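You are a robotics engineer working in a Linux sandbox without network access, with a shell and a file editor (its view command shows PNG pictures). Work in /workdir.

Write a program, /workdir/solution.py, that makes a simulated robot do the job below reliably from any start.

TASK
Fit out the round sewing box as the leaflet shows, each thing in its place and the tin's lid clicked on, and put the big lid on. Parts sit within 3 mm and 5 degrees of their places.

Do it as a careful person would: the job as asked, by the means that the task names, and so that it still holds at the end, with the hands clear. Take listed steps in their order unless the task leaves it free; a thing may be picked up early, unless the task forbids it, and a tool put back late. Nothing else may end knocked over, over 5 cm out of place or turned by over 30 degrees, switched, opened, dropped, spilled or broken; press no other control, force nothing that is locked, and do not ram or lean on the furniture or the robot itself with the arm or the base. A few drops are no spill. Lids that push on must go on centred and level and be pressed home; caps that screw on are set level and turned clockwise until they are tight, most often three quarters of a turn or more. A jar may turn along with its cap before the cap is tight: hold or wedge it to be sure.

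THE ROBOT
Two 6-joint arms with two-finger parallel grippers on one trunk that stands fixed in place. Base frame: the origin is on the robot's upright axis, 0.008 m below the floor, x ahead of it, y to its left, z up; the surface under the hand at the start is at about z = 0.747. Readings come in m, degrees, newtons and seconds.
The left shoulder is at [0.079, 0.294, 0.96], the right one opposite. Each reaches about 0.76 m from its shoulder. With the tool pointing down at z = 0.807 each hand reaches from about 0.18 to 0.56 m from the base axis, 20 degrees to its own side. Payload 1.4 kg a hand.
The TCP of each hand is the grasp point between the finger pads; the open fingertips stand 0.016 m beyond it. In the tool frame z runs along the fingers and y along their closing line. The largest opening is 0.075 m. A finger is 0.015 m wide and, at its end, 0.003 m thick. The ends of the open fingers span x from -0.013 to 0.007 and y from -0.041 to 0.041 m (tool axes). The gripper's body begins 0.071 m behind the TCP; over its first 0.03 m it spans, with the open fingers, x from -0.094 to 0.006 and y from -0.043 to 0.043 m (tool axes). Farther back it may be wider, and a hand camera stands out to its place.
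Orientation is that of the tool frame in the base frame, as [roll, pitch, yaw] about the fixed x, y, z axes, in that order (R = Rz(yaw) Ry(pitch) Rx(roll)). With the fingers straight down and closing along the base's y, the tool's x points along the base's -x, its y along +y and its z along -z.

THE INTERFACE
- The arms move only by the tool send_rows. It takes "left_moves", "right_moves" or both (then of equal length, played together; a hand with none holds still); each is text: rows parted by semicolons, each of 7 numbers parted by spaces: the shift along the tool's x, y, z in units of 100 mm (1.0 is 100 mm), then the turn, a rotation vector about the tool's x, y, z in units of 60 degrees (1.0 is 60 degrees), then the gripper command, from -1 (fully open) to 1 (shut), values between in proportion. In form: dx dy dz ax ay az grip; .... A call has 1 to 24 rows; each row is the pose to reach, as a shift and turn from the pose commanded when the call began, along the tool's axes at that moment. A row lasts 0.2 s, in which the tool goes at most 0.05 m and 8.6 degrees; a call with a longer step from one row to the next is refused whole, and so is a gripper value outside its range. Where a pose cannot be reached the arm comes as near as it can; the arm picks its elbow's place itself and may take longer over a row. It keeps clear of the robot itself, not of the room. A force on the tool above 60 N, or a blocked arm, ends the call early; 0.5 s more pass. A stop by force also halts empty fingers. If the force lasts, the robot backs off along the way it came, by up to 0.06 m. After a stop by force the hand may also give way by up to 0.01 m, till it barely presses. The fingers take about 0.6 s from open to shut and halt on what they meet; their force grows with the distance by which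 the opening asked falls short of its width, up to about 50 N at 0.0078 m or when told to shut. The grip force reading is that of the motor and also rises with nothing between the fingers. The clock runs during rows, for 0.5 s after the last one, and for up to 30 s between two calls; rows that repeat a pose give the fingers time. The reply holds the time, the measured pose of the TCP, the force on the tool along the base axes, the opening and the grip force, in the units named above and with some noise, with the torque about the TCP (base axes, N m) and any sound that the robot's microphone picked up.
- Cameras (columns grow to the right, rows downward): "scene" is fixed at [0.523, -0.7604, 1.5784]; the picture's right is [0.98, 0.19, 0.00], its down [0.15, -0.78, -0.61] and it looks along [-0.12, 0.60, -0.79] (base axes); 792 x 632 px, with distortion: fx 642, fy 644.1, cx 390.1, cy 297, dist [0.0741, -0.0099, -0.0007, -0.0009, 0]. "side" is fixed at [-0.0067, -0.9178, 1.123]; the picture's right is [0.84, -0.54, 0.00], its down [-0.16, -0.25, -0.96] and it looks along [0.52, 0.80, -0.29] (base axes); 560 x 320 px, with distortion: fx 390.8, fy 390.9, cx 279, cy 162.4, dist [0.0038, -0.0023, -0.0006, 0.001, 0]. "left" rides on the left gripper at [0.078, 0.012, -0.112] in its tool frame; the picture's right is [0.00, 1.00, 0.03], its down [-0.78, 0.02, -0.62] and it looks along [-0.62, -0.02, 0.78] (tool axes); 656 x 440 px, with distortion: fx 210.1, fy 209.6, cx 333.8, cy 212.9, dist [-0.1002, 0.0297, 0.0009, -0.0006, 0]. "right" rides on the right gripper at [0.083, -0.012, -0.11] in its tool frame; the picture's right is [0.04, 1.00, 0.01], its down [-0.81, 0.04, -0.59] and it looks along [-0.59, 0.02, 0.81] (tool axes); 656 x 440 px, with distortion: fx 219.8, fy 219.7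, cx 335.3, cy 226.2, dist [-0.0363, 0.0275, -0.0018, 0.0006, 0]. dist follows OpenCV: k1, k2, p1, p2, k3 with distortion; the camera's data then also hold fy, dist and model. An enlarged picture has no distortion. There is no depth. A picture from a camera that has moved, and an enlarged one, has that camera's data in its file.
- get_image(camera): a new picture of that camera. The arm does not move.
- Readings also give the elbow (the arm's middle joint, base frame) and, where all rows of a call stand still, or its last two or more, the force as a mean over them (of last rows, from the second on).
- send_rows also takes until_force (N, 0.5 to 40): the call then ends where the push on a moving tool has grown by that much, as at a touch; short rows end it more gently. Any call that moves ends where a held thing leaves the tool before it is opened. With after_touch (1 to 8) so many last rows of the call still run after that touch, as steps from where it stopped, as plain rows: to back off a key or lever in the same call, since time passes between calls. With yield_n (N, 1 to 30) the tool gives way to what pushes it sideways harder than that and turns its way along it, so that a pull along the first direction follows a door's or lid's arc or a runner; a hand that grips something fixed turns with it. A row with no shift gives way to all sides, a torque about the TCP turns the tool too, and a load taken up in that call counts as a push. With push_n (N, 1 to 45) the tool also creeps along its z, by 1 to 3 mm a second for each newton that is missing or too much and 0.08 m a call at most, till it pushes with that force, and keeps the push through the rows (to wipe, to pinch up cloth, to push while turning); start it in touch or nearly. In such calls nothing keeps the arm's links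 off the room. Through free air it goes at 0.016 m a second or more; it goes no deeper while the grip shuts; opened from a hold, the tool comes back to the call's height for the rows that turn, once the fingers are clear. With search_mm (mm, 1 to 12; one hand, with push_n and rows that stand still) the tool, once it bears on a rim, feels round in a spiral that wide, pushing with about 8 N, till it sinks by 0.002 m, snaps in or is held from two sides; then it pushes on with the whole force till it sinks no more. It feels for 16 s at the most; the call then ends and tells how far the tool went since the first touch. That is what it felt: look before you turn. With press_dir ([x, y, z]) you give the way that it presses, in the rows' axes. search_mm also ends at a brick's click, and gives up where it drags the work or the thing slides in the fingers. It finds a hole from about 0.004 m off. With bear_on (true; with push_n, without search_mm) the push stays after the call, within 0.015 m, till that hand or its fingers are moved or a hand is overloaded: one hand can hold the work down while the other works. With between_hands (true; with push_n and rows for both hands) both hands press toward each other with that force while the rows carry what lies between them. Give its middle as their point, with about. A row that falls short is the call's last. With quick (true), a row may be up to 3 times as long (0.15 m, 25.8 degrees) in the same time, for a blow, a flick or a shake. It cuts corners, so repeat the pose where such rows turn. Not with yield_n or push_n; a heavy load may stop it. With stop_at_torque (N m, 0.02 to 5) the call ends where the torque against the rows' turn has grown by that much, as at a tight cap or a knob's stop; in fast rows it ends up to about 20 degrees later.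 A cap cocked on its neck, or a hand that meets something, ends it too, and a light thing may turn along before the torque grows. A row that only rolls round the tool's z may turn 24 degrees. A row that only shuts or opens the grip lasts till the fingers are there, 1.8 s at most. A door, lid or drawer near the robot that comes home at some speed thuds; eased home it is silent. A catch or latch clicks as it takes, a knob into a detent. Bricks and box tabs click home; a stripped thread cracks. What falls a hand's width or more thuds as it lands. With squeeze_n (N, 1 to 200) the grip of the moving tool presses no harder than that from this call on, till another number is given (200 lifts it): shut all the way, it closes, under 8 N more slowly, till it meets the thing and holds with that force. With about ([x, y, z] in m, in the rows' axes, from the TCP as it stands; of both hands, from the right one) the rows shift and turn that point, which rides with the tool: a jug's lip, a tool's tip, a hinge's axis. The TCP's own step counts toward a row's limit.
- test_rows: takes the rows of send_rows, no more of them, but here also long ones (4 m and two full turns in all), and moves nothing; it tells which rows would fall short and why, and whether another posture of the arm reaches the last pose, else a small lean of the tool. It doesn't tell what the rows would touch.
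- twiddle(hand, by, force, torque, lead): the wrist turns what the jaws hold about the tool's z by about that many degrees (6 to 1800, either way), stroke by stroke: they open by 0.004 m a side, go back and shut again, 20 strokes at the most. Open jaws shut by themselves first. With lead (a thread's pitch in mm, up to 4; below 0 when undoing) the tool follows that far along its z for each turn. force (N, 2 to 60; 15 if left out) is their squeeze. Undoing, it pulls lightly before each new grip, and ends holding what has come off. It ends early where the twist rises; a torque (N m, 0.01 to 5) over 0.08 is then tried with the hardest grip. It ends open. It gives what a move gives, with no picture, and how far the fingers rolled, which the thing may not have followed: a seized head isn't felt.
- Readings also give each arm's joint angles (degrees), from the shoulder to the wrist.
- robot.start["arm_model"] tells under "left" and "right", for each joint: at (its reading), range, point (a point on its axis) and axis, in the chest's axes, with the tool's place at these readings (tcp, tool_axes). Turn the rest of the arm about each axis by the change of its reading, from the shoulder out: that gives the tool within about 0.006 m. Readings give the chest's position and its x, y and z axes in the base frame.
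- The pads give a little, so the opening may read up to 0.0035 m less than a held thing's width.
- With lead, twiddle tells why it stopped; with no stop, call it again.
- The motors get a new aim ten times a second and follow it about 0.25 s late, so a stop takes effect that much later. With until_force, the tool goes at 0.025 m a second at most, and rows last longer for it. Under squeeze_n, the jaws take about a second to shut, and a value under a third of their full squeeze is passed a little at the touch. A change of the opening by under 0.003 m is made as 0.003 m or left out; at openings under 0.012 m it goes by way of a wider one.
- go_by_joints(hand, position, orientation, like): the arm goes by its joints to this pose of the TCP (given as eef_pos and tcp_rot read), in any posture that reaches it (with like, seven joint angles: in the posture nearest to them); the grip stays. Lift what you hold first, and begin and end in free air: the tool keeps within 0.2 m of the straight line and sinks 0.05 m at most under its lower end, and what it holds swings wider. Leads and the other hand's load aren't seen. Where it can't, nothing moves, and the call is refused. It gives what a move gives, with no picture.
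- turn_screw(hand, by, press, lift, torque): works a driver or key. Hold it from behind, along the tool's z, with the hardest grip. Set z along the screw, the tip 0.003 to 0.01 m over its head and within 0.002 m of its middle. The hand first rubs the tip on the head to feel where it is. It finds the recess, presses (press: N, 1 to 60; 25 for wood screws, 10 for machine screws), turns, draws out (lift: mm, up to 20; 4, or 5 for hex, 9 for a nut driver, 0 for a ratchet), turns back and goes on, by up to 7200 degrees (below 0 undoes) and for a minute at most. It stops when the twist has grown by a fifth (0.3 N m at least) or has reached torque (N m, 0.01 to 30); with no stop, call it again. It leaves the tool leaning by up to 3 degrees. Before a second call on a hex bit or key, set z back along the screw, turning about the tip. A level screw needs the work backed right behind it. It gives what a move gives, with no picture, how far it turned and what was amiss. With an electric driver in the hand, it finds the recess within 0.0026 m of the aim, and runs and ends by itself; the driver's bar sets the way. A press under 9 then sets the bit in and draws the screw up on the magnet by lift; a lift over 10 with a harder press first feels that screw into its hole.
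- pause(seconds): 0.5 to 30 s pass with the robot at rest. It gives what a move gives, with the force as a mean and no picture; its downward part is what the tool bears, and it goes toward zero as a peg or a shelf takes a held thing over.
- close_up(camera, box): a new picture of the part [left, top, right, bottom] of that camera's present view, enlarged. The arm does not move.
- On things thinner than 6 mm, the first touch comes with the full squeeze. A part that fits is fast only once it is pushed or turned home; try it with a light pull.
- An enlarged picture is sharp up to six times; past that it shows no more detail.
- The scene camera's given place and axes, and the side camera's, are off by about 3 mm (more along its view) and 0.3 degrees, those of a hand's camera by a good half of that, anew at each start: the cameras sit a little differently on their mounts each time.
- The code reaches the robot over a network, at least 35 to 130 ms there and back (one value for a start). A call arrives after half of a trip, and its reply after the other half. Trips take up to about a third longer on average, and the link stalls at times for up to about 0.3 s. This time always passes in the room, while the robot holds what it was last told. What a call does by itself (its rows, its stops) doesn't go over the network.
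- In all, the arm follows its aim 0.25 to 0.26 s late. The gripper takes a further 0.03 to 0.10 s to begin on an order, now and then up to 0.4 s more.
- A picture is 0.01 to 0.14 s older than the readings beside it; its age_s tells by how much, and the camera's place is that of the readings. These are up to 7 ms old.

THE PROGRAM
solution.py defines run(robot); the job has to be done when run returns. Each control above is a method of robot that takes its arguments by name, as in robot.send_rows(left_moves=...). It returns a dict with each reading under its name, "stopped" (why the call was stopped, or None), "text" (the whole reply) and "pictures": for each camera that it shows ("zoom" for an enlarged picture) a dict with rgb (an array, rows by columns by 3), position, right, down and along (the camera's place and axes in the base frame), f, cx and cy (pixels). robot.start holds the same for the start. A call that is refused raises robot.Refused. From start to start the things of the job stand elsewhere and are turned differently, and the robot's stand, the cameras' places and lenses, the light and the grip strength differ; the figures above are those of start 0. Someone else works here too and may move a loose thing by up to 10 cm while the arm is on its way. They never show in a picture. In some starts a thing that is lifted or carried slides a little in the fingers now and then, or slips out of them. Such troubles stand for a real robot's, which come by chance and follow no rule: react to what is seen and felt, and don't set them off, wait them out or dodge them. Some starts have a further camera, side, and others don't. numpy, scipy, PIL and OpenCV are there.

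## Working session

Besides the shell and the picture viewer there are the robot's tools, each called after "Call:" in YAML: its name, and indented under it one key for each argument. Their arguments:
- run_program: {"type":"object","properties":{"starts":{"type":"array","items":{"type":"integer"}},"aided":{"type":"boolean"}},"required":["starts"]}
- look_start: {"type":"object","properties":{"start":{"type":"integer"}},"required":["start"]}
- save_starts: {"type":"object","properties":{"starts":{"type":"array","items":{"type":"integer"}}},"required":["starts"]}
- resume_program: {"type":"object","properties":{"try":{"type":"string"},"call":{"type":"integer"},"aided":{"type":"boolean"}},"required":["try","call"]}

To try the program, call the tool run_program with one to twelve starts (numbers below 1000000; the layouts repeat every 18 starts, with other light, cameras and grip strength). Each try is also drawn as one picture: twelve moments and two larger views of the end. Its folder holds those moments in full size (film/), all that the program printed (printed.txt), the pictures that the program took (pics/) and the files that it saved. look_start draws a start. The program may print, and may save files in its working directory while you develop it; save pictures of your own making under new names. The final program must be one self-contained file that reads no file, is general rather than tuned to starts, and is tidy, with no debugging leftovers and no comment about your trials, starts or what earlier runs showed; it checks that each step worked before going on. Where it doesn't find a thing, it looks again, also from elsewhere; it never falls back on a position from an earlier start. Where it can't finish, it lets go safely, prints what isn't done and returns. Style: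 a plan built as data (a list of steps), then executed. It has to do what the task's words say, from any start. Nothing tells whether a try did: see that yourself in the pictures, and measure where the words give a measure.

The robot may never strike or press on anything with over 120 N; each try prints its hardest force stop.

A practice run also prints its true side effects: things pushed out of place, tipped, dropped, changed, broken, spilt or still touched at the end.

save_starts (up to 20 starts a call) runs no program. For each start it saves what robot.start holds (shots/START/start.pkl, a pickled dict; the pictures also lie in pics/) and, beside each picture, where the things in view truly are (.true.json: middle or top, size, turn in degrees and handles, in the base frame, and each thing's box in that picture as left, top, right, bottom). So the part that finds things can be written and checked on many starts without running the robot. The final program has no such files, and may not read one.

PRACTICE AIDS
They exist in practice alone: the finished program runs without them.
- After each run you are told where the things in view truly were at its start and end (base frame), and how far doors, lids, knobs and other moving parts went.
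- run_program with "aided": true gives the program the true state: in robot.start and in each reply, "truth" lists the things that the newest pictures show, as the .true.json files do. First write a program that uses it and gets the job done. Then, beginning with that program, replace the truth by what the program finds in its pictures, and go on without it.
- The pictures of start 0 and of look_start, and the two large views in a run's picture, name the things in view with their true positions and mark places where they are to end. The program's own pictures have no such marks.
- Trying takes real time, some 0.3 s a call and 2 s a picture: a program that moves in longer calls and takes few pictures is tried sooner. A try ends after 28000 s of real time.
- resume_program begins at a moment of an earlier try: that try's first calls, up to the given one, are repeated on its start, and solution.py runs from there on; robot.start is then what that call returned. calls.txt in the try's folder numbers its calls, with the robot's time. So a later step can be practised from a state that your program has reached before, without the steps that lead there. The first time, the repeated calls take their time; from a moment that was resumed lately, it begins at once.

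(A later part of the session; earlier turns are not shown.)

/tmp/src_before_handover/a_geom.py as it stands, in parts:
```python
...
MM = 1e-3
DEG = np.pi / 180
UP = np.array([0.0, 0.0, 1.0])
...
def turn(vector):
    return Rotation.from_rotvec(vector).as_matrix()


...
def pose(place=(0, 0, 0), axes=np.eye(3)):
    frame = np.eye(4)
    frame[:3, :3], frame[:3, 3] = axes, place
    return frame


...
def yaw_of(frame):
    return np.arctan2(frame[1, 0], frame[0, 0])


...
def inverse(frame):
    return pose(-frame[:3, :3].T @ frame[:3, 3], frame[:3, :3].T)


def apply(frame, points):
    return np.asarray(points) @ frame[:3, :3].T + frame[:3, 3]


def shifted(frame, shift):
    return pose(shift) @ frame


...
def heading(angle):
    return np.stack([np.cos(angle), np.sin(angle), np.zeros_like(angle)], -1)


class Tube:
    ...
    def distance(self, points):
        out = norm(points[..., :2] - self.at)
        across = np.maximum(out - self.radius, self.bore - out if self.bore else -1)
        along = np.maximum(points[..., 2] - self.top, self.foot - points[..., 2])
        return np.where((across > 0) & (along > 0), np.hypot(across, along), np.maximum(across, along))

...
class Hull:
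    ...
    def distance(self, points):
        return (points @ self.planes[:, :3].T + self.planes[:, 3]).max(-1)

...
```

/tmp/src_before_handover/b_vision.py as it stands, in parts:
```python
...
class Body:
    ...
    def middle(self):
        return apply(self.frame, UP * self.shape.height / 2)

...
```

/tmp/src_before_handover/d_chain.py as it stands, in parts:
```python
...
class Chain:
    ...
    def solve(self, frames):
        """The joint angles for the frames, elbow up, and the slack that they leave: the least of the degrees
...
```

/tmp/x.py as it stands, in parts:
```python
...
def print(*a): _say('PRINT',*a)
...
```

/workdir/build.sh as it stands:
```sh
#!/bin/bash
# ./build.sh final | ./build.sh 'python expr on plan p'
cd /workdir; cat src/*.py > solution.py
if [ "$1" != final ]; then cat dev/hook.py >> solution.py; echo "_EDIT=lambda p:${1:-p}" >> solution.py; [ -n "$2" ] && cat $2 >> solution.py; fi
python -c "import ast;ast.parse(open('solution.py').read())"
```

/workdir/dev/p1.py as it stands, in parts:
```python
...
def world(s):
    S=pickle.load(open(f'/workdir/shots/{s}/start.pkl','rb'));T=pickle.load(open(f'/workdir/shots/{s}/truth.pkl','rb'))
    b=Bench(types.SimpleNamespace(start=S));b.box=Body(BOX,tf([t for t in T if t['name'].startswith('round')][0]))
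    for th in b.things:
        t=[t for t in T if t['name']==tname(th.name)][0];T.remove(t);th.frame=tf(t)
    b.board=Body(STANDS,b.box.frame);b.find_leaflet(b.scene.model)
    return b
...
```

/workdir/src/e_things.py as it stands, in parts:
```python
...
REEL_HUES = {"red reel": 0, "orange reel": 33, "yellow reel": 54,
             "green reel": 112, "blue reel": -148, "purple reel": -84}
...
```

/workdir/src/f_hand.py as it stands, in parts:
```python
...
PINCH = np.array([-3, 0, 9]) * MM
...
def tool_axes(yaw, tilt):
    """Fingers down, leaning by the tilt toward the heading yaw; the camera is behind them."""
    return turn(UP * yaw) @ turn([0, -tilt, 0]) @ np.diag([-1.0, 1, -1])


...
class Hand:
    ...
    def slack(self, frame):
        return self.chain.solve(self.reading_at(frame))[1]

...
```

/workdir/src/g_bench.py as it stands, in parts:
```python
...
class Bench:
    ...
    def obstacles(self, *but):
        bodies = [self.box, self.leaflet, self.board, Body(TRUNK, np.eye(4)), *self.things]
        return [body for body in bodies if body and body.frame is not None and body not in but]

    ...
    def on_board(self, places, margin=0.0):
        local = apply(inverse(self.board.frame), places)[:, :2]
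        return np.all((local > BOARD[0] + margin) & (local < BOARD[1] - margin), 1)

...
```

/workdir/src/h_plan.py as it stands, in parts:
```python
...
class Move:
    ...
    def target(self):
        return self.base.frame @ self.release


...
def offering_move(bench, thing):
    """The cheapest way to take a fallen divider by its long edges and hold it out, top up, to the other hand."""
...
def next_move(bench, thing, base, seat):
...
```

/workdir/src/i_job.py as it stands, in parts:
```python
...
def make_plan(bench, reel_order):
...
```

```bash
cd /workdir; cat src/g_bench.py
```

```text
# ---------------------------------------------------------------- what is where

SURE, LIKELY = 0.58, 0.4
CARRY = 80 * MM
SQUARE = np.array(list(itertools.product((-1, 1), (-1, 1), (0, 0.2))))


class Bench:
    """What is known of the work: the box, the leaflet and the parts, all as the scene camera places them."""

    def __init__(self, robot):
        self.hands = [Hand(robot, side) for side in ("left", "right")]
        self.scene = Camera(robot, "scene")
        self.things = [new_thing(name) for name in (*COLOURS, "thimble")]
        self.board = self.box = self.leaflet = self.first_look = None

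    @property
    def level(self):
        return self.board.frame[2, 3]

    def named(self, name):
        return [thing for thing in self.things if thing.name == name]

    def obstacles(self, *but):
        bodies = [self.box, self.leaflet, self.board, Body(TRUNK, np.eye(4)), *self.things]
        return [body for body in bodies if body and body.frame is not None and body not in but]

    def screens(self, *but):
        """All that can stand in a camera's way."""
        return self.obstacles(*but) + [body for hand in self.hands for body in hand.bodies()]

    def on_board(self, places, margin=0.0):
        local = apply(inverse(self.board.frame), places)[:, :2]
        return np.all((local > BOARD[0] + margin) & (local < BOARD[1] - margin), 1)

    def in_box(self, body):
        return body.frame is not None and norm((body.middle - self.box.middle)[:2]) < BOX.radius

    def ground(self, body):
        """The height of the box's floor, the board or the table under the body."""
        if self.in_box(body):
            return self.level + FLOOR * MM
        return self.level - (0 if self.on_board(body.middle[None])[0] else BOARD_THICKNESS)

    def other(self, hand):
        return self.hands[1 - self.hands.index(hand)]

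    def empty_first(self):
        return sorted(self.hands, key=lambda hand: bool(hand.load))

    def clear(self):
        for hand in self.hands:
            hand.park()

    def employ(self, hand):
        """Make room for this hand and, the first time, find out where it and its fingers truly are."""
        if not self.other(hand).load:
            self.other(hand).park()
        if hand.error.sightings:
            return
        for number, (back, height, tilt) in enumerate(((0.08, 0.2, 15), (0.1, 0.13, 5), (0.02, 0.12, 30))):
            hand.travel(self.vantage(hand, self.box.frame[:3, 3], back, height, tilt))
            if number == 0:
                fingers = Body(finger_edges(hand.width), hand.frame)
                found = fit([hand.shoot(round_about(fingers, 0.01))], fingers, [], leeway(2, 2, 0.2, 0.2))
                if found.score > LIKELY:
                    hand.fingers = inverse(hand.frame) @ found.frame
            self.orient(hand)
        if not hand.error.sightings:
            raise Setback(f"the {hand.side} hand's camera doesn't find the box")

    def vantage(self, hand, point, back, height, tilt, turned=0):
        """A frame that the hand can reach, about that far short of the point and that high over it."""
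        way = (point - hand.chain.base)[:2]
        bearing = np.arctan2(way[1], way[0])
        for reach in np.arange(max(norm(way) - back, 0.27), 0.25, -0.02):
            place = [*(hand.chain.base + reach * heading(bearing))[:2], point[2] + height]
            frame = pose(place, tool_axes(bearing + turned * DEG, tilt * DEG))
            if hand.slack(frame) > 12:
                break
        return frame

    def orient(self, hand, points=None):
        """Learn from the box in the hand's picture where the hand truly is. Returns that picture, after one
        enlarged to the points, and whether they showed enough of the box for fine work."""
        views = [hand.shoot()] if points is None else [hand.shoot(points), hand.shoot()]
        before = hand.frame
        found = fit(views[::-1], self.box, self.screens(self.box), hand.doubt(), before[:3, 3])
        if found.score < 0.65 and found.seen > 200:
            found = max(found, fit(views[::-1], self.box, self.screens(self.box), leeway(5, 5, 2, 2), before[:3, 3]),
                        key=lambda found: found.score)
        if found.score < 0.5 or found.seen < 60:
            return views, False
        hand.learn(self.box.frame @ inverse(found.frame) @ before, 4 * found.doubt)
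        for view in views:
            view.frame = hand.frame @ inverse(before) @ view.frame
        return views, found.seen > 250

    def follow_box(self, *things):
        """See where the loose box has slid to. Returns the pictures, from cameras at rest, that show it."""
        points = np.vstack([round_about(body, 0.01) for body in (self.box, *things)])
        views = [camera.shoot(points) for camera in (self.scene, *(h for h in self.hands if h.post == "looking on"))]
        screens = self.screens(self.box)
        box = Body(COVERED_BOX if self.in_box(self.named("big lid")[0]) else BOX, self.box.frame)
        found = fit(views, box, screens, leeway(1, 0, 0, 0.5), searching=False)
        for shift in (4, 20):
            if found.score < 0.7:
                wider = fit(views, box, screens, leeway(shift, 0, 0, shift / 2))
                found = wider if wider.score > found.score + 0.05 else found
        if found.score < 0.5 and found.seen > 60:
            anew = self.scan_box(self.scene.shoot(), self.box.frame, 0.15, screens)
            found = anew if anew.score > 0.65 and anew.seen > 100 else found
        if found.score > 0.5 and norm(twist_between(self.box.frame, found.frame) * np.repeat([1, 0.07], 3)) * found.seen > 0.06:
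            motion = found.frame @ inverse(self.box.frame)
            held = [hand.load for hand in self.hands]
            for body in [thing for thing in self.things if self.in_box(thing) and thing not in held] + [self.box]:
                body.frame = motion @ body.frame
        return views if found.score > 0.5 else []

    def scan_box(self, view, guess, within, screens):
        rests = [guess @ upright((0, 0, 0), yaw * DEG) for yaw in (0, -15, 15)]
        frames = scan(view, BOX, None, rests, lambda places: norm((places - guess[:3, 3])[:, :2]) < within, 6)
        return max((fit([view], Body(BOX, frame), screens, leeway(4, 0 if self.box else 4, 0, 5))
                    for frame in frames + [guess]), key=lambda found: found.score)

    def find_box(self):
        """Find the box, and set the scene camera so that the box stands level."""
        for level in (0.755, 0.735, 0.775):
            rough = self.scan_box(self.scene.shoot(), upright((0.45, 0, level)), 0.45, []).frame
            near = self.scene.shoot(round_about(Body(BOX, rough), 0.01))
            found = max((fit([near], Body(BOX, rough @ upright((0, 0, 0), yaw * DEG)), [], leeway(4, 4, 0.3, 3))
                         for yaw in (0, -10, 10)), key=lambda found: found.score)
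            if found.score > SURE:
                self.box = Body(BOX, upright(found.frame[:3, 3], yaw_of(found.frame)))
                self.board = Body(STANDS, self.box.frame)
                self.scene.correction = self.box.frame @ inverse(found.frame) @ self.scene.correction
                return
        raise Impasse("the box isn't to be seen")

    def find_leaflet(self, view):
        rests = [pose(UP * (self.level - 8 * MM), turn(UP * (yaw_of(self.box.frame) + yaw * DEG)) @ LEAFLET_LEAN)
                 for yaw in range(-30, 31, 3)]
        behind = apply(self.box.frame, [0.35, 0, 0])
        guesses = scan(view, LEAFLET, None, rests, lambda places: norm((places - behind)[:, :2]) < 0.3, 4, 4)
        fits = [fit([view], Body(LEAFLET, frame), self.screens(), leeway(6, 3, 0.5, 2)) for frame in guesses]
        for found in sorted(fits, key=lambda found: found.score):
            if found.score > 0.7 and found.seen > 60:
                self.leaflet = Body(LEAFLET, found.frame)

    def read_leaflet(self):
        """The reels' names in the order of the pegs, from the tops of the reels in the leaflet's drawings."""
        tints = {}
        ring = heading(np.arange(12) * np.pi / 6)[:, ::-1] * 3.5 * MM
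        for camera in self.leaflet_viewpoints():
            if self.leaflet is None:
                self.find_leaflet(camera.shoot())
            for first in (0, 3) if self.leaflet else ():
                view = camera.shoot(round_about(self.leaflet, 0.01))
                found = fit([view], self.leaflet, self.screens(self.leaflet), leeway(4, 4, 0.7, 1))
                spots = apply(found.frame, LEAFLET_REELS[first:first + 3, None] + ring)
                points = spots.reshape(-1, 3)
                if (found.score < SURE or not view.holds(view.project(points), 4).all()
                        or any(body.may_hide(self.leaflet, view.eye) and body.hides(points, view.eye, 1.5 * MM).any()
                               for body in self.screens(self.leaflet))):
                    continue
                paper = apply(found.frame, LEAFLET_REELS[first + 1] + np.vstack([ring * k for k in range(6, 12)]))
                view = camera.shoot(paper)
                tones = view.read(view.tones, view.project(paper))
                white = np.median(tones[tones.sum(1) >= np.percentile(tones.sum(1), 70)], 0)
                tints[first] = (np.median(view.read(view.tones, view.project(spots)), 1) - white) @ CHROMA
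            if len(tints) == 2:
                names, mismatch = by_hue(np.vstack([tints[0], tints[3]]), list(REEL_HUES))
                if mismatch < 25:
                    return names
        raise Impasse("the leaflet can't be read")

    def leaflet_viewpoints(self):
        yield self.scene
        for hand in self.hands:
            self.employ(hand)
            for turned in (40, -40):
                hand.travel(self.vantage(hand, apply(self.box.frame, [0.25, 0, 0]), 0.25, 0.25, 45, turned))
                yield hand

    def allowed(self, thing, anywhere):
        """A test of where the thing's middle may be: on the bare board, or anywhere near that is free."""
        bodies = self.obstacles(thing, self.leaflet, self.board)

        def test(places):
            free = self.on_board(places, -0.2 if anywhere else -0.01)
            for body in () if anywhere and thing.kind.large else bodies:
                feet = places[free] * [1, 1, 0] + UP * (self.level + (19 if anywhere else 3) * MM)
                free[free] &= body.distance(feet, 0.01) > (-3 if anywhere else 2) * MM
            return free
        return test

    def perch(self, view, thing, frame, screens):
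        """Fit a thing that may lie on others: higher than it seems from the scene camera, and aslant."""
        body = Body(thing.shape, frame)
        ray = unit(self.scene.model.eye - body.middle)
        lean = 4 if thing.kind.large else 8
        twists = np.vstack([leeway(2, 2, lean, lean), np.r_[ray * 15 * MM, 0, 0, 0]])
        raised = Body(thing.shape, shifted(frame, ray * 10 * MM))
        return fit([view], raised, screens, twists, raised.middle)

    def candidates(self, view, thing, lean, anywhere, screens):
        """Fits of the thing, tipped by about the lean, where the picture looks most like it."""
        rests, large = thing.rests(lean, self.level), thing.kind.large
        for frame in scan(view, thing.shape, thing.colour, rests, self.allowed(thing, anywhere), 3, 6 if large else 3):
            body = Body(thing.shape, frame)
            ray = view.eye - body.middle
            body.frame = shifted(frame, ray * anywhere * (self.ground(body) - self.level) / ray[2])
            twists = leeway(2, 1, 0, 1.5 if large else 4 * (lean > 0))
            fits = [fit([view], body, screens, twists, body.middle)]
            if anywhere:
                fits.append(self.perch(view, thing, body.frame, screens))
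            if lean and not thing.kind.round:
                fits += [fit([view], Body(thing.shape, thing.flipped(found.frame)), screens, twists, searching=False)
                         for found in fits]
            yield from fits

    def is_possible(self, body, others):
        """Whether the body keeps out of the ground and of the others."""
        core = body.middle + 0.6 * (apply(body.frame, body.shape.skin) - body.middle)
        return body.lowest > self.ground(body) - 5 * MM and all((other.distance(core, MM) < 0).mean() < 0.15
                                                                for other in others)

    def suspicion(self, thing, body):
        """How much speaks against a lost thing lying like this body: that it is tipped, far from where
        it went missing, or that the place looked like that from the start."""
        views, screens = self.first_look
        before = max(belief(view, thing, fit([view], body, screens, leeway(1.5, 1, 1, 1), body.middle), screens)
                     for view in views)
        far = norm((body.middle - thing.last_seen)[:2]) > 0.15
        return max(before - LIKELY, 0) + 0.04 * far + 0.03 * np.searchsorted([0.1, 20], tilt_of(body.frame) / DEG)

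    def spot(self, views, thing, wary):
        """Search the pictures for the thing and note where it is, if they show it for sure. While wary,
        it takes more to believe that it is anywhere but upright on the board."""
        screens, best = self.screens(thing), SURE
        for lean, anywhere in [(0, False), *((lean, True) for lean in (0, *thing.kind.leans))]:
            if best > 0.72 or (anywhere and thing.last_seen is None and (wary or best > SURE)):
                break
            for view in views:
                for found in self.candidates(view, thing, lean, anywhere, screens):
                    body = Body(thing.shape, found.frame)
                    worth = belief(view, thing, found, screens)
                    worth -= 0.1 * sum(norm(body.middle - place) < 15 * MM for place in thing.ruled_out)
                    if worth > best and anywhere and thing.last_seen is not None:
                        worth -= self.suspicion(thing, body) + 0.04 * wary
                    tints = tints_of(view, body, screens)
                    if worth > best and len(tints) and self.is_possible(body, self.obstacles(thing, self.board)):
                        best, thing.frame, thing.tint = worth, found.frame, np.median(tints, 0)
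                        thing.frame = min(thing.frames_alike(), key=tilt_of)

    def tiles(self, xs=(0.025,)):
        """Enlarged pictures of the board, in rows at these distances ahead of the box."""
        return [self.scene.shoot(apply(self.board.frame, 0.155 * SQUARE + [x, y, 0]))
                for x in xs for y in (-0.29, -0.08, 0.13, 0.31)]

    def viewpoints(self):
        """Sets of pictures from one place after another: of where things went missing, and of the whole board."""
        self.clear()
        lost = [np.r_[thing.last_seen[:2], self.level] for thing in self.missing() if thing.last_seen is not None]
        if lost:
            self.follow_box()
            yield [self.scene.shoot(place + 0.13 * SQUARE) for place in lost]
        yield self.tiles()
        yield self.tiles((-0.1, 0.15))
        places = apply(self.board.frame, [(x, y, 0) for y in (0.3, 0.15, 0, -0.15, -0.3) for x in (-0.03, 0.17)])
        for place, back, tilt in [(place, -0.07, 0) for place in lost] + [(place, 0.02, 22) for place in (*lost, *places)]:
            hand = min(self.hands, key=lambda hand: norm(place - hand.chain.base))
            self.employ(hand)
            hand.travel(self.vantage(hand, place, back, 0.14, tilt))
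            yield self.orient(hand, place + 0.1 * SQUARE)[0][:1]

    def missing(self):
        return [thing for thing in self.things if thing.frame is None]

    def find_missing(self, *first_looks):
        """Look for all that isn't accounted for, and tell the reels among it apart by their hues."""
        reels = {thing.name: thing for thing in self.missing() if thing.name in REEL_HUES}
        looks = ((wary, views) for wary in (True, False) for views in itertools.chain(first_looks, self.viewpoints()))
        while self.missing():
            wary, views = next(looks, (False, None))
            if views is None:
                raise Impasse("not found: " + ", ".join(thing.name for thing in self.missing()))
            for thing in self.missing():
                self.spot(views, thing, wary)
        if reels:
            tints, frames = zip(*((reel.tint, reel.frame) for reel in reels.values()))
            for name, frame in zip(by_hue(tints, list(reels))[0], frames):
                reels[name].frame = frame

    def survey(self):
        self.clear()
        self.find_box()
        views = self.tiles()
        self.find_missing(views)
        self.first_look = views, [Body(body.shape, body.frame) for body in self.screens()]
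        for hand in self.hands[::-1]:
            self.employ(hand)

    def review(self, hand, target):
        """Make sure that the target and the loose things round the hand are still where they were."""
        near = [thing for thing in self.things if thing.frame is not None and thing is not hand.load
                and (thing is target or not (thing.fitted or thing.stayed))
                and norm(thing.middle - hand.frame[:3, 3]) < 0.24]
        views = self.orient(hand, round_about(target, 0.04))[0]
        views.append(self.scene.shoot(np.vstack([round_about(thing, 0.03) for thing in (target, *near)])))
        changed = [thing.name for thing in near if not self.confirm(views, thing, thing is target)]
        if changed:
            raise Setback("no longer where it was: " + ", ".join(changed))

    def confirm(self, views, thing, close):
        """Whether the thing is where it was, as far as the pictures show; its frame is brought up to date."""
        screens, shown = self.screens(thing), False
        for view in views:
            found = fit([view], thing, screens, thing.leeway(2.5, 1), thing.middle)
            if found.seen < 0.5 * len(thing.outline(view.eye)):
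                continue
            if thing.last_seen is not None and found.score < 0.8 and view is not views[-1]:
                perched = self.perch(view, thing, thing.frame, screens)
                found = perched if perched.score > max(found.score + 0.1, SURE) else found
            shown = True
            if belief(view, thing, found, screens) > LIKELY:
                change, thing.frame = twist_between(thing.frame, found.frame), found.frame
                return norm(change[:3]) < 12 * MM and norm(change[3:5]) < 10 * DEG
        if shown:
            thing.lose(looked=close)
        return not shown

    def sight(self, hand, thing, twists, least=LIKELY):
        """Measure from close by where a thing stands against the hand."""
        found = fit([hand.shoot(round_about(thing, 0.02))], thing, self.screens(thing), twists, thing.middle)
        if found.score < least and found.seen > 20:
            thing.lose(looked=True)
            raise Setback(f"the {thing.name} isn't where it was")
        thing.frame = found.frame

    def inspect(self, hand, thing):
        """Measure where a thing has come to rest, with the hands out of the way if they hide it."""
        for hidden in (False, True):
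            if hidden:
                self.clear()
            views = self.follow_box(thing)
            if not hidden:
                (close, _), exact = self.orient(hand, round_about(thing, 0.025))
                views = [close] + views if exact or not views else views
            if views:
                found = refit(views, thing, self.screens(thing), thing.leeway(1.5, 1 if exact else 0.5, 0.7, 0.5))
                if found.score > 0.5 and found.seen > 35:
                    thing.frame = found.frame
                    return
        thing.lose()

    def watch(self, hand):
        """Measure how the hand holds its load, and where both are against the box."""
        thing = hand.load
        afar = self.follow_box(thing)
        (close, _), exact = self.orient(hand, round_about(thing, 0.025))
        rough = afar and not exact and self.in_box(thing)
        views = [close] if not thing.kind.large else afar if rough else [close] + afar
        axes = hand.frame[:3, :3].T
        turns = [1.5 * axes[1], 0.4 * np.cross(axes[1], thing.frame[:3, 2]), 0.4 * thing.frame[:3, 2] * (not thing.kind.round)]
        twists = block_diag(axes * np.array([[1], [0.5], [1]]) * MM, np.array(turns) * DEG)
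        found = refit(views, thing, self.screens(thing), twists, apply(hand.frame, PINCH))
        if found.score > LIKELY and found.seen > 30:
            thing.frame, hand.hold = found.frame, inverse(hand.frame) @ found.frame
        if rough and not thing.kind.large:
            found = fit(afar, thing, self.screens(thing), hand.doubt(), hand.frame[:3, 3], searching=False)
            if found.score > 0.7 and found.seen > 30:
                hand.learn(found.frame @ inverse(hand.hold), 4 * found.doubt)
```

```bash
cd /workdir; cat src/i_job.py; cat dev/p1.py dev/drop.py
```

```text
# ---------------------------------------------------------------- handling

def ends_of(thing):
    """The points of a thing's foot that have to meet their places."""
    return np.outer([0] if thing.kind.round else [-1, 1], [thing.shape.radius, 0, 0])


def miss_of(thing, target):
    """How far a thing's foot is off the target sideways, and how high over it."""
    ends = apply(thing.frame, ends_of(thing))
    places = apply(target, ends_of(thing))
    misses = min(ends - places, ends - places[::-1], key=lambda apart: norm(apart).sum())
    return norm(misses[:, :2]).max(), misses[:, 2].max()


def is_seated(thing, seat):
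    if thing.frame is None:
        return False
    aside, over = miss_of(thing, seat)
    return aside < 3 * MM and over < 4 * MM and tilt_of(thing.frame) < (1.5 if thing.kind is KINDS["big lid"] else 5) * DEG


def aloft(bench, tool):
    """The tool's frame, raised so that the empty fingers pass over everything."""
    return shifted(tool, UP * max(bench.level + CARRY + 0.02 - tool[2, 3], 0.0))


def pick(bench, thing, move):
    hand = move.hand

    def over(height):
        tool = thing.frame @ move.grasp
        return shifted(tool, height * unit(UP - tool[2, 1] * tool[:3, 1]))

    bench.employ(hand)
    hand.opening = opening = opening_for(thing, PICK_GAP, over(0))
    clear = round_about(thing, 0.025)[:, 2].max() - over(0)[2, 3]
    hand.travel(aloft(bench, over(clear + 0.01)))
    bench.review(hand, thing)
    hand.settle(over(clear), 2 * MM)
    bench.sight(hand, thing, thing.leeway(3, 1.5))
    hand.settle(over(clear - 4 * MM), 1.5 * MM)
    hand.settle(over(4 * MM), 2 * MM)
    bench.sight(hand, thing, thing.leeway(2, 1))
    hand.settle(over(0), 1.1 * MM)
    hand.shut(thing.kind.squeeze)
    if not hand.holds(thing):
        hand.open(opening)
        thing.lose(looked=True)
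        raise Setback(f"the fingers didn't get hold of the {thing.name}")
    bench.sight(hand, thing, thing.leeway(1.2, 1.2), 0)
    hand.load, hand.hold = thing, inverse(hand.frame) @ thing.frame
    thing.fitted, thing.last_seen = False, None


def lift(bench, hand):
    """Lift the load clear of everything, and out from under the robot's own platform if need be."""
    thing, outward = hand.load, 0.0
    while Body(TRUNK, np.eye(4)).distance(round_about(thing, 0.0) + [outward, 0, 0.06]).min() < 0.015:
        outward += 0.005
    if outward:
        hand.glide(shifted(hand.frame, UP * 0.01), 0.008)
        hand.glide(shifted(hand.frame, [outward, 0, 0]), 0.012)
    hand.glide(carried(bench, hand, thing.frame), 0.015)


def carried(bench, hand, frame):
    """The tool's frame that holds the load over that frame, high enough to pass over everything."""
    thing = hand.load
    height = bench.level + CARRY + 0.01 * thing.kind.large - Body(thing.shape, frame).lowest
    return shifted(frame, UP * height) @ inverse(hand.hold)


def carry(bench, move):
    hand, thing = move.hand, move.hand.load
    lift(bench, hand)
    hand.travel(carried(bench, hand, move.target))
    if thing.kind.large and bench.in_box(thing):
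        bench.other(hand).look_on(bench.box.frame[:3, 3])
        bench.orient(bench.other(hand), round_about(bench.box, 0.01))
    bench.watch(hand)
    if not move.gate:
        bench.review(hand, thing)
    slide = twist_between(move.grasp, inverse(hand.hold))
    if norm(slide[:3]) > 3 * MM or norm(slide[3:]) > 4 * DEG:
        opening = opening_for(thing, RELEASE_GAP, hand.frame)
        if best_stance(bench, hand, thing, move.target, inverse(hand.hold), opening, move.cost + 8, SPINS[:1])[1] is None:
            raise Setback(f"the {thing.name} has slid too far in the fingers")
    if miss_of(thing, move.target)[0] > 6 * MM:
        hand.settle(carried(bench, hand, move.target), 3 * MM)
        bench.watch(hand)


def hand_over(bench, move, base, seat):
    """Hold out the load and let the other hand take it; that hand's move toward the seat."""
    giver, thing = move.hand, move.hand.load
    lift(bench, giver)
    giver.travel(move.target @ inverse(giver.hold))
    bench.watch(giver)
    onward = next_move(bench, thing, base, seat)
    pick(bench, thing, onward)
    giver.load = None
    giver.open(opening_for(thing, PICK_GAP, giver.frame))
    giver.glide(giver.frame @ pose([0, 0, -0.05]), 0.012)
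    giver.park()
    return onward


def line_up(bench, move, nudge):
    """Bring the load close over its target, as the cameras measure it."""
    hand, thing = move.hand, move.hand.load
    within, shift = (1 if move.gate else 2.5) * MM, nudge + UP * (move.gate + 5) * MM
    for _ in range(4):
        hand.settle(shifted(move.target, shift) @ inverse(hand.hold), 0.9 * within, apply(hand.hold, ends_of(thing)))
        bench.watch(hand)
        aside, over = miss_of(thing, shifted(move.target, shift))
        if aside < within and abs(over) < 2 * within:
            return


def lower(bench, move, nudge):
    """Lower the load to its target till it is there or something holds it up; whether it is there."""
    hand, thing, clicks = move.hand, move.hand.load, move.hand.clicks
    for number, height in enumerate([*np.arange(move.gate - 1, 0, -5), -3]):
        aim = shifted(move.target, nudge + UP * height * MM)
        hand.glide(aim @ inverse(hand.hold), 3 * MM)
        if thing.kind.large and number in (1, 3) and height > 0:
            bench.watch(hand)
        if miss_of(thing, aim)[1] > 6.5 * MM:
            break
        hand.steer(aim @ inverse(hand.hold), 0.25, level=True)
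    bench.watch(hand)
    thing.clicked = hand.clicks > clicks
    return thing.clicked or miss_of(thing, move.target)[1] < (max(3.5, move.gate / 4) if move.gate else 8) * MM


def let_go(bench, hand):
    thing, hand.load = hand.load, None
    if thing:
        hand.open(opening_for(thing, RELEASE_GAP, hand.frame))
    hand.glide(shifted(hand.frame, UP * 0.03), 0.008)
    hand.glide(aloft(bench, hand.frame))


def put_down(bench, move):
    thing = move.hand.load
    carry(bench, move)
    for attempt in range(6):
        nudge = heading(2.4 * attempt) * 0.6 * MM * np.sqrt(max(attempt - 1, 0))
        line_up(bench, move, nudge)
        if lower(bench, move, nudge):
            break
    else:
        raise Setback(f"the {thing.name} doesn't go down")
    rest = shifted(move.base.frame @ move.rest, (thing.frame - move.target)[:3, 3] * [1, 1, 0])
    let_go(bench, move.hand)
    thing.frame = rest
    bench.inspect(move.hand, thing)


def free_hand(bench, hand):
    """Set down what the hand holds on a free spot, and rise clear of the work."""
    for _ in range(3):
        try:
            if hand.load:
                bench.employ(hand)
                hand.load.frame = hand.frame @ hand.hold
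                spots = free_spots(bench, hand.load, [hand], 10)
                move = best_release(bench, hand, hand.load, inverse(hand.hold), spots)
                if move.hand:
                    put_down(bench, move)
            elif not hand.post:
                let_go(bench, hand)
            return
        except Setback as setback:
            print(f"Freeing the {hand.side} hand: {setback}")


def move_toward(bench, thing, base, seat):
    move = next_move(bench, thing, base, seat)
    pick(bench, thing, move)
    if thing.edgewise_in(move.hand.frame):
        move = hand_over(bench, move, base, seat)
    put_down(bench, move)


def seat_thing(bench, thing, base, seat):
    """Make one move toward the seat; whether the thing sits there now."""
    if not is_seated(thing, base.frame @ seat):
        move_toward(bench, thing, base, seat)
    thing.fitted = is_seated(thing, base.frame @ seat)
    return thing.fitted


def press_home(bench, thing, base, seat):
    """Press on the middle of a seated lid with the fingertips; whether it has clicked."""
    if not seat_thing(bench, thing, base, seat) or thing.clicked:
        return thing.fitted
    options = []
    for hand, tilt in itertools.product(bench.hands, TILTS):
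        grasp = pose(UP * thing.shape.height, tool_axes(0, tilt * DEG)) @ pose([-3 * MM, 0, -16.5 * MM])
        cost, spin = best_stance(bench, hand, thing, thing.frame, grasp, 0.016)
        if spin is not None:
            options.append((cost + (tilt / 30) ** 2 + 0.5 * bool(hand.post), hand, thing.frame @ spin @ grasp))
    if not options:
        raise Impasse(f"neither hand can press on the {thing.name}")
    _, hand, tool = min(options, key=lambda option: option[0])
    bench.employ(hand)
    hand.opening = 0.016
    hand.travel(aloft(bench, tool))
    hand.settle(shifted(tool, UP * 0.012), 2 * MM)
    bench.orient(hand)
    clicks = hand.clicks
    hand.settle(shifted(tool, UP * 2 * MM), 1 * MM)
    for depth in np.arange(5, 90, 5) * MM:
        if hand.clicks > clicks or hand.force[2] > 50:
            break
        hand.glide(shifted(tool, -UP * depth), 3 * MM)
        hand.steer(tool, 0.4, level=True)
    let_go(bench, hand)
    bench.inspect(hand, thing)
    if is_seated(thing, base.frame @ seat):
        thing.clicked = hand.clicks > clicks or thing.frame[2, 3] < bench.ground(thing) + seat[2, 3] + 0.4 * MM
        if not thing.clicked:
            move_toward(bench, thing, base, seat)
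    return thing.clicked and is_seated(thing, base.frame @ seat)


# ---------------------------------------------------------------- the plan

@dataclass
class Step:
    title: str
    action: object
    thing: Thing
    base: Body
    seat: np.ndarray


def make_plan(bench, reel_order):
    def on_floor(at, yaw=0):
        return upright(np.array([*at, FLOOR]) * MM, yaw * DEG)

    box, tin = bench.box, bench.named("tin")[0]
    rows = [("cream divider into its guides", seat_thing, "cream divider", 0, box, on_floor((0, 0), 90)),
            ("teal divider across it", seat_thing, "teal divider", 0, box, on_floor((0, 0))),
            *[(f"{name} onto its peg", seat_thing, name, 0, box, on_floor(at)) for name, at in zip(reel_order, PEGS)],
            *[(f"thimble {k + 1} onto its stub", seat_thing, "thimble", k, box, on_floor(at))
              for k, at in enumerate(STUBS)],
            ("pincushion into its ring", seat_thing, "pincushion", 0, box, on_floor(CUSHION_RING)),
            ("tin into its ring", seat_thing, "tin", 0, box, on_floor(TIN_RING)),
            ("tin's lid onto the tin", seat_thing, "tin lid", 0, tin, pose(UP * 20 * MM)),
            ("tin's lid clicked on", press_home, "tin lid", 0, tin, pose(UP * 20 * MM)),
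            ("big lid onto the box", seat_thing, "big lid", 0, box, pose(UP * 40 * MM))]
    return [Step(title, action, bench.named(name)[k], base, seat) for title, action, name, k, base, seat in rows]


def execute(bench, step):
    for _ in range(12):
        try:
            bench.find_missing()
            if step.action(bench, step.thing, step.base, step.seat):
                return
        except Setback as setback:
            print(f"{step.title}: {setback}")
            for hand in bench.empty_first():
                free_hand(bench, hand)
            if any(hand.load for hand in bench.hands):
                break
    raise Impasse(f"{step.title} didn't succeed")


def withdraw(bench):
    """Leave both hands empty and out of the way."""
    for hand in bench.empty_first():
        free_hand(bench, hand)
        try:
            if hand.load:
                hand.glide(shifted(hand.frame, UP * (bench.ground(hand.load) - hand.load.lowest)), 5 * MM)
                let_go(bench, hand)
            hand.park()
        except Setback as setback:
            print(f"Withdrawing: {setback}")


def run(robot):
    bench, plan = Bench(robot), None
    try:
        bench.survey()
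        plan = make_plan(bench, bench.read_leaflet())
        while plan:
            execute(bench, plan[0])
            plan.pop(0)
        print("The box is fitted out and closed.")
    except (Impasse, Setback, robot.Refused) as reason:
        print(f"Stopped: {reason}")
        print("Not done: " + ("; ".join(step.title for step in plan) if plan else "everything"))
    if bench.board:
        withdraw(bench)
from g10 import *
import time,sys,types
def world(s):
    S=pickle.load(open(f'/workdir/shots/{s}/start.pkl','rb'));T=pickle.load(open(f'/workdir/shots/{s}/truth.pkl','rb'))
    b=Bench(types.SimpleNamespace(start=S));b.box=Body(BOX,tf([t for t in T if t['name'].startswith('round')][0]))
    for th in b.things:
        t=[t for t in T if t['name']==tname(th.name)][0];T.remove(t);th.frame=tf(t)
    b.board=Body(STANDS,b.box.frame);b.find_leaflet(b.scene.model)
    return b
if __name__=='__main__':
  for s in range(int(sys.argv[1]),18,2):
    b=world(s);o=[];t0=time.time()
    for st in make_plan(b,list(REEL_HUES)):
        if st.action is not seat_thing: continue
        txt=''
        for _ in range(3):
            try: mv=next_move(b,st.thing,st.base,st.seat)
            except Impasse: txt+='FAIL';break
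            tilt=np.degrees(np.arccos(min(1,-mv.grasp[2,2])));txt+='%s%d%s:%.1f'%(mv.hand.side[0].upper(),round(tilt),'/%.0f'%(apply(mv.grasp,gripper_points(.02))[:,2].min()/MM) if len(st.thing.kind.tips)==3 else '',mv.cost);st.thing.frame=mv.target
            if mv.gate: break
            txt+='>'
        o.append(txt)
    print(s,b.box.frame[:2,3].round(2),round(time.time()-t0),' '.join(o),flush=True)

_carry=carry;_DONE=set()
def carry(bench,move):
    hand,thing=move.hand,move.hand.load
    if 'rng' not in _ST: _ST['rng']=np.random.default_rng(int(abs(bench.scene.given[0,3])*1e6))
    R=_ST['rng']
    if move.gate and id(thing) not in _DONE:
        _DONE.add(id(thing))
        if _WHICH(thing.name,R):
            u=_PART(R);lift(bench,hand)
            def follow(cs):
                del hand.follow
                k=int(u*len(cs));cs=(cs+cs[-1:]*3)[:k+3];op=min(WIDEST,hand.width+.010)
                rows=[[*twist_between(np.eye(4),inverse(hand.command)@c)/ROW_UNITS,1 if i<k else 1-2*op/WIDEST] for i,c in enumerate(cs)]
                hand.take_in(hand.robot.send_rows(**{hand.side+'_moves':'; '.join(' '.join('%.5f'%v for v in r) for r in rows)}))
                hand.command=cs[-1];hand.opening=op
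                _say('PRINT DROP',thing.name,'u=%.2f'%u,_rel(thing.frame))
                hand.play([hand.command]*2);hand.shut(20);hand.check_load()
            hand.follow=follow
            hand.travel(carried(bench,hand,move.target))
    _carry(bench,move)
_execute=execute
def execute(bench,step):
    if step.thing not in bench.things or (step.base is not bench.box and not step.base.fitted): return
    try: _execute(bench,step);_say('PRINT OK',step.title)
    except Impasse as e:
        _say('PRINT IMPASSE',e,_true(step.thing.name,pose(step.thing.last_seen) if step.thing.frame is None else step.thing.frame));withdraw(bench)
        bench.things=[t for t in bench.things if t.frame is not None]
def print(*a): _say('PRINT',*a)
```

```bash
cd /workdir; ./build.sh final; cat dev/g10.py | head -20; cat > dev/p4.py <<'E'
from p1 import *
rng=np.random.default_rng(1)
for s in range(int(sys.argv[1]),18,2):
    b=world(s)
    for h in b.hands:
        bearing = 85 * DEG * np.sign(h.chain.base[1]);h.frame=pose(h.chain.base + 0.32 * heading(bearing) + UP * 0.04, tool_axes(bearing, 0));h.angles=h.chain.solve(h.frame)[0]
    plan=make_plan(b,list(REEL_HUES))
    for st in plan[:2]:
        th=st.thing;f0=th.frame.copy()
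        for lean in (90,-90):
            # lay it flat near its stand
            for _ in range(300):
                fr=shifted(pose(axes=turn(UP*(yaw_of(f0)+rng.normal()*0.3))@turn([lean*DEG,0,0])),[*(f0[:2,3]+rng.normal(size=2)*0.05),0])
                fr=shifted(fr,UP*(b.level-Body(th.shape,fr).lowest))
                pts=apply(fr,th.shape.skin)
                if min(o.distance(pts).min() for o in b.obstacles(th))>0.001 and b.on_board(pts).mean()>0.8: break
            th.frame=fr;t0=time.time()
            mv=offering_move(b,th)
            if not mv.hand: print(s,th.name[:5],lean,'no offer',th.middle.round(2));continue
            g=mv.hand;tool=mv.target@mv.grasp
            txt='%s cost %.1f tilt %.0f slack %.0f offerdir %s'%(g.side,mv.cost,np.degrees(np.arccos(-(fr@mv.grasp)[2,2])),g.slack(tool),tool[:3,2].round(2))
            keep=g.frame,g.angles
            g.load=th;g.hold=inverse(mv.grasp);g.frame=tool;g.angles=g.chain.solve(tool)[0];th.frame=mv.target
            try:
                m2=next_move(b,th,st.base,st.seat);txt+=' | %s cost %.1f gate %d off %s'%(m2.hand.side,m2.cost,m2.gate,(apply(m2.grasp,PINCH)/MM).round())
            except (Impasse,Setback) as e: txt+=' | FAIL'
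            print(s,th.name[:5],lean,txt,'giver at',(apply(mv.grasp,PINCH)/MM).round(),np.degrees(g.angles).round(),flush=True)
            g.load=None;g.frame,g.angles=keep
        th.frame=b.box.frame@st.seat
E
(./py p4.py 0 > /tmp/p40.txt 2>&1 &) ; ./py p4.py 1 2>&1 | cut -c1-200; sleep 5; cat /tmp/p40.txt | cut -c1-200 | grep -E "FAIL|no offer|Error"
```

```text
from bundle import *
import collections,json
SH={'cream divider':CREAM_DIVIDER,'teal divider':TEAL_DIVIDER,'thimble':THIMBLE,'pincushion':CUSHION,'button tin':TIN,'button tin lid':TIN_LID,'sewing box lid':BIG_LID}
def tf(t): return upright([*t['centre'][:2],t['foot_top_z'][0]],(t['yaw']+90*t['name'].startswith('round'))*DEG)
def grey(rgb):
    x=np.log(rgb[::4,::4].reshape(-1,3)+6.0);x=x[(x.min(1)>3.6)&(x.max(1)<5.5)];c=x-x.mean(1,keepdims=True);g=np.zeros(3)
    for _ in range(5): g=np.median(c[norm(c-g)<np.percentile(norm(c-g),50)],0)
    return g
if __name__=='__main__':
  C=collections.defaultdict(list);OB=collections.defaultdict(list)
  for d in RUNS:
    D=load(d);L=D['log'];T=tf(truth(D,'round sewing box')[0]);v=View(L[1]['pic']);f=fit([v],Body(BOX,T),[],leeway(8,8,.3,1));corr=T@inverse(f.frame)
    g={k:grey(p['rgb']) for k,p in D['start']['pictures'].items()}
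    bodies={id(t):Body(SH.get(t['name'],REEL),tf(t)) for t in D['truth'] if t['name'] in SH or 'reel' in t['name']}
    tiles=[View(e['pic'],corr) for e in L if e['tag']=='tile']
    for t in D['truth']:
        if id(t) not in bodies: continue
        b=bodies[id(t)];v=min(tiles,key=lambda v:norm(v.project(b.frame[:3,3])-v.size/2));oth=[o for o in bodies.values() if o is not b]+[Body(BOX,T)]
        tw=leeway(2,.5,.1,.7*('div' in t['name']));f=fit([v],b,oth,tw);rows=Body(b.shape,f.frame).outline(v.eye,oth,b.shape.patches)
        if len(rows)<2: continue
/workdir/dev/p4.py:21: RuntimeWarning: invalid value encountered in arccos
  txt='%s cost %.1f tilt %.0f slack %.0f offerdir %s'%(g.side,mv.cost,np.degrees(np.arccos(-(fr@mv.grasp)[2,2])),g.slack(tool),tool[:3,2].round(2))
1 cream 90 left cost 2.2 tilt nan slack 28 offerdir [ 0.71 -0.56 -0.42] | right cost 0.9 gate 46 off [-50.   0.  26.] giver at [-14.   3.  18.] [ 34.  19. 136. -40.  86.  88.]
1 cream -90 left cost 6.9 tilt 0 slack 28 offerdir [ 0.71 -0.56 -0.42] | right cost 0.6 gate 46 off [30. -0. 26.] giver at [-14.  -3.  18.] [ 43.  19. 136. -40.  94. -88.]
1 teal  90 left cost 2.0 tilt 0 slack 28 offerdir [ 0.71 -0.56 -0.42] | right cost 1.1 gate 46 off [-50.   0.  26.] giver at [-14.   3.  18.] [ 34.  19. 136. -40.  86.  88.]
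1 teal  -90 left cost 2.0 tilt 0 slack 28 offerdir [ 0.71 -0.56 -0.42] | right cost 0.8 gate 46 off [30. -0. 26.] giver at [-14.  -3.  18.] [ 43.  19. 136. -40.  94. -88.]
3 cream 90 left cost 2.0 tilt 0 slack 28 offerdir [ 0.71 -0.56 -0.42] | right cost 0.6 gate 46 off [-30.   0.  26.] giver at [14.  3. 18.] [ 43.  20. 136. -41.  94. -88.]
3 cream -90 left cost 5.2 tilt 30 slack 17 offerdir [ 0.93 -0.09 -0.37] | right cost 1.7 gate 46 off [-30.   0.  33.] giver at [35. -6. 18.] [ 53.  21. 133. -33. 133.  99.]
3 teal  90 left cost 3.0 tilt 20 slack 23 offerdir [ 0.46 -0.8  -0.4 ] | right cost 0.8 gate 46 off [-30.   0.  26.] giver at [14.  6. 18.] [ 32.  19. 137. -39.  64. -93.]
3 teal  -90 left cost 3.1 tilt 20 slack 23 offerdir [ 0.88 -0.26 -0.4 ] | right cost 1.1 gate 46 off [50. -0. 26.] giver at [14. -6. 18.] [ 45.  19. 137. -39. 116.  93.]
5 cream 90 left cost 2.0 tilt 0 slack 28 offerdir [ 0.71 -0.56 -0.42] | right cost 0.5 gate 46 off [-30.   0.  26.] giver at [14.  3. 18.] [ 43.  20. 136. -41.  94. -88.]
5 cream -90 left cost 2.0 tilt 0 slack 28 offerdir [ 0.71 -0.56 -0.42] | right cost 0.8 gate 46 off [50. -0. 26.] giver at [14. -3. 18.] [ 34.  19. 136. -41.  86.  88.]
5 teal  90 left cost 2.1 tilt 0 slack 30 offerdir [ 0.71 -0.56 -0.42] | right cost 2.2 gate 46 off [-70.   0.  26.] giver at [-14.   3.  18.] [ 48.  20. 135. -40.  99. -86.]
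5 teal  -90 left cost 2.0 tilt 0 slack 30 offerdir [ 0.71 -0.56 -0.42] | right cost 1.1 gate 46 off [30. -0. 26.] giver at [-14.  -3.  18.] [ 29.  20. 135. -40.  81.  86.]
7 cream 90 left cost 3.3 tilt 14 slack 25 offerdir [ 0.84 -0.35 -0.41] | right cost 0.8 gate 46 off [-50.   0.  26.] giver at [-14.   5.  18.] [ 41.  21. 138. -44. 107.  91.]
7 cream -90 left cost 2.2 tilt 8 slack 26 offerdir [ 0.62 -0.67 -0.42] | right cost 0.5 gate 46 off [30. -0. 26.] giver at [-14.  -5.  18.] [ 39.  21. 138. -44.  82. -90.]
7 teal  90 left cost 2.1 tilt 0 slack 28 offerdir [ 0.71 -0.56 -0.42] | right cost 1.1 gate 46 off [-50.   0.  26.] giver at [-14.   3.  18.] [ 34.  22. 137. -44.  86.  88.]
7 teal  -90 left cost 2.1 tilt 0 slack 28 offerdir [ 0.71 -0.56 -0.42] | right cost 0.8 gate 46 off [30. -0. 26.] giver at [-14.  -3.  18.] [ 43.  22. 137. -44.  94. -88.]
9 cream 90 left cost 2.1 tilt 0 slack 28 offerdir [ 0.71 -0.56 -0.42] | right cost 0.5 gate 46 off [-30.   0.  26.] giver at [14.  3. 18.] [ 43.  20. 136. -41.  94. -88.]
9 cream -90 left cost 2.0 tilt 0 slack 28 offerdir [ 0.71 -0.56 -0.42] | right cost 0.8 gate 46 off [50. -0. 26.] giver at [14. -3. 18.] [ 34.  20. 136. -41.  86.  88.]
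9 teal  90 left cost 2.2 tilt 8 slack 26 offerdir [ 0.62 -0.67 -0.42] | right cost 0.8 gate 46 off [-30.   0.  26.] giver at [14.  5. 18.] [ 39.  19. 138. -41.  82. -90.]
9 teal  -90 left cost 2.5 tilt 14 slack 25 offerdir [ 0.84 -0.35 -0.41] | right cost 1.1 gate 46 off [50. -0. 26.] giver at [14. -5. 18.] [ 41.  18. 138. -41. 107.  91.]
11 cream 90 left cost 12.4 tilt 0 slack 28 offerdir [ 0.71 -0.56 -0.42] | right cost 0.8 gate 46 off [-50.   0.  26.] giver at [-14.   0.  18.] [ 34.  20. 136. -41.  86.  88.]
11 cream -90 left cost 2.7 tilt 14 slack 27 offerdir [ 0.54 -0.73 -0.41] | right cost 0.8 gate 46 off [50. -0. 26.] giver at [14. -5. 18.] [ 40.  18. 138. -41.  78. -89.]
11 teal  90 left cost 2.0 tilt nan slack 28 offerdir [ 0.71 -0.56 -0.42] | right cost 0.8 gate 46 off [-30.   0.  26.] giver at [14.  3. 18.] [ 43.  19. 136. -41.  94. -88.]
11 teal  -90 left cost 2.0 tilt 0 slack 28 offerdir [ 0.71 -0.56 -0.42] | right cost 1.2 gate 46 off [50. -0. 26.] giver at [14. -3. 18.] [ 34.  19. 136. -41.  86.  88.]
13 cream 90 left cost 2.5 tilt 14 slack 25 offerdir [ 0.54 -0.73 -0.41] | right cost 4.7 gate 46 off [-30.   0.  27.] giver at [14.  5. 18.] [ 35.  18. 138. -40.  73. -91.]
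13 cream -90 left cost 3.0 tilt 8 slack 26 offerdir [ 0.79 -0.45 -0.42] | right cost 4.9 gate 46 off [50. -0. 27.] giver at [14. -5. 18.] [ 38.  18. 138. -41.  98.  90.]
13 teal  90 left cost 2.3 tilt 8 slack 26 offerdir [ 0.62 -0.67 -0.42] | right cost 0.8 gate 46 off [-30.   0.  26.] giver at [14.  5. 18.] [ 39.  18. 137. -41.  82. -90.]
13 teal  -90 left cost 2.8 tilt nan slack 28 offerdir [ 0.71 -0.56 -0.42] | right cost 1.1 gate 46 off [50. -0. 26.] giver at [14. -3. 18.] [ 34.  19. 136. -41.  86.  88.]
15 cream 90 left cost 2.0 tilt 0 slack 28 offerdir [ 0.71 -0.56 -0.42] | right cost 0.6 gate 46 off [-30.   0.  26.] giver at [14.  3. 18.] [ 43.  22. 137. -44.  94. -88.]
15 cream -90 left cost 2.0 tilt 0 slack 28 offerdir [ 0.71 -0.56 -0.42] | right cost 0.9 gate 46 off [50. -0. 26.] giver at [14. -3. 18.] [ 34.  22. 137. -44.  86.  88.]
15 teal  90 left cost 2.1 tilt nan slack 28 offerdir [ 0.71 -0.56 -0.42] | right cost 0.8 gate 46 off [-30.   0.  26.] giver at [14.  3. 18.] [ 43.  22. 137. -44.  94. -88.]
15 teal  -90 left cost 2.2 tilt 8 slack 26 offerdir [ 0.79 -0.45 -0.42] | right cost 1.0 gate 46 off [50. -0. 26.] giver at [14. -5. 18.] [ 38.  21. 138. -44.  98.  90.]
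17 cream 90 left cost 2.0 tilt 0 slack 28 offerdir [ 0.71 -0.56 -0.42] | right cost 0.8 gate 46 off [-50.   0.  26.] giver at [-14.   3.  18.] [ 34.  21. 137. -43.  86.  88.]
17 cream -90 left cost 2.1 tilt 0 slack 28 offerdir [ 0.71 -0.56 -0.42] | right cost 0.6 gate 46 off [30. -0. 26.] giver at [-14.  -3.  18.] [ 43.  21. 137. -43.  94. -88.]
17 teal  90 left cost 2.0 tilt nan slack 28 offerdir [ 0.71 -0.56 -0.42] | right cost 0.8 gate 46 off [-30.   0.  26.] giver at [14.  3. 18.] [ 43.  21. 137. -43.  94. -88.]
17 teal  -90 left cost 2.0 tilt 0 slack 28 offerdir [ 0.71 -0.56 -0.42] | right cost 1.1 gate 46 off [50. -0. 26.] giver at [14. -3. 18.] [ 34.  21. 137. -43.  86.  88.]
```

```bash
cd /workdir; cat dev/drop.py > /tmp/x.py; cat >> /tmp/x.py <<'E'
_WHICH=lambda n,R:'divider' in n
_PART=lambda R:R.uniform(0,0.25)
E
./build.sh 'p[:2]' /tmp/x.py; rm -rf runs/*/pics
```

```text
(no output)
```

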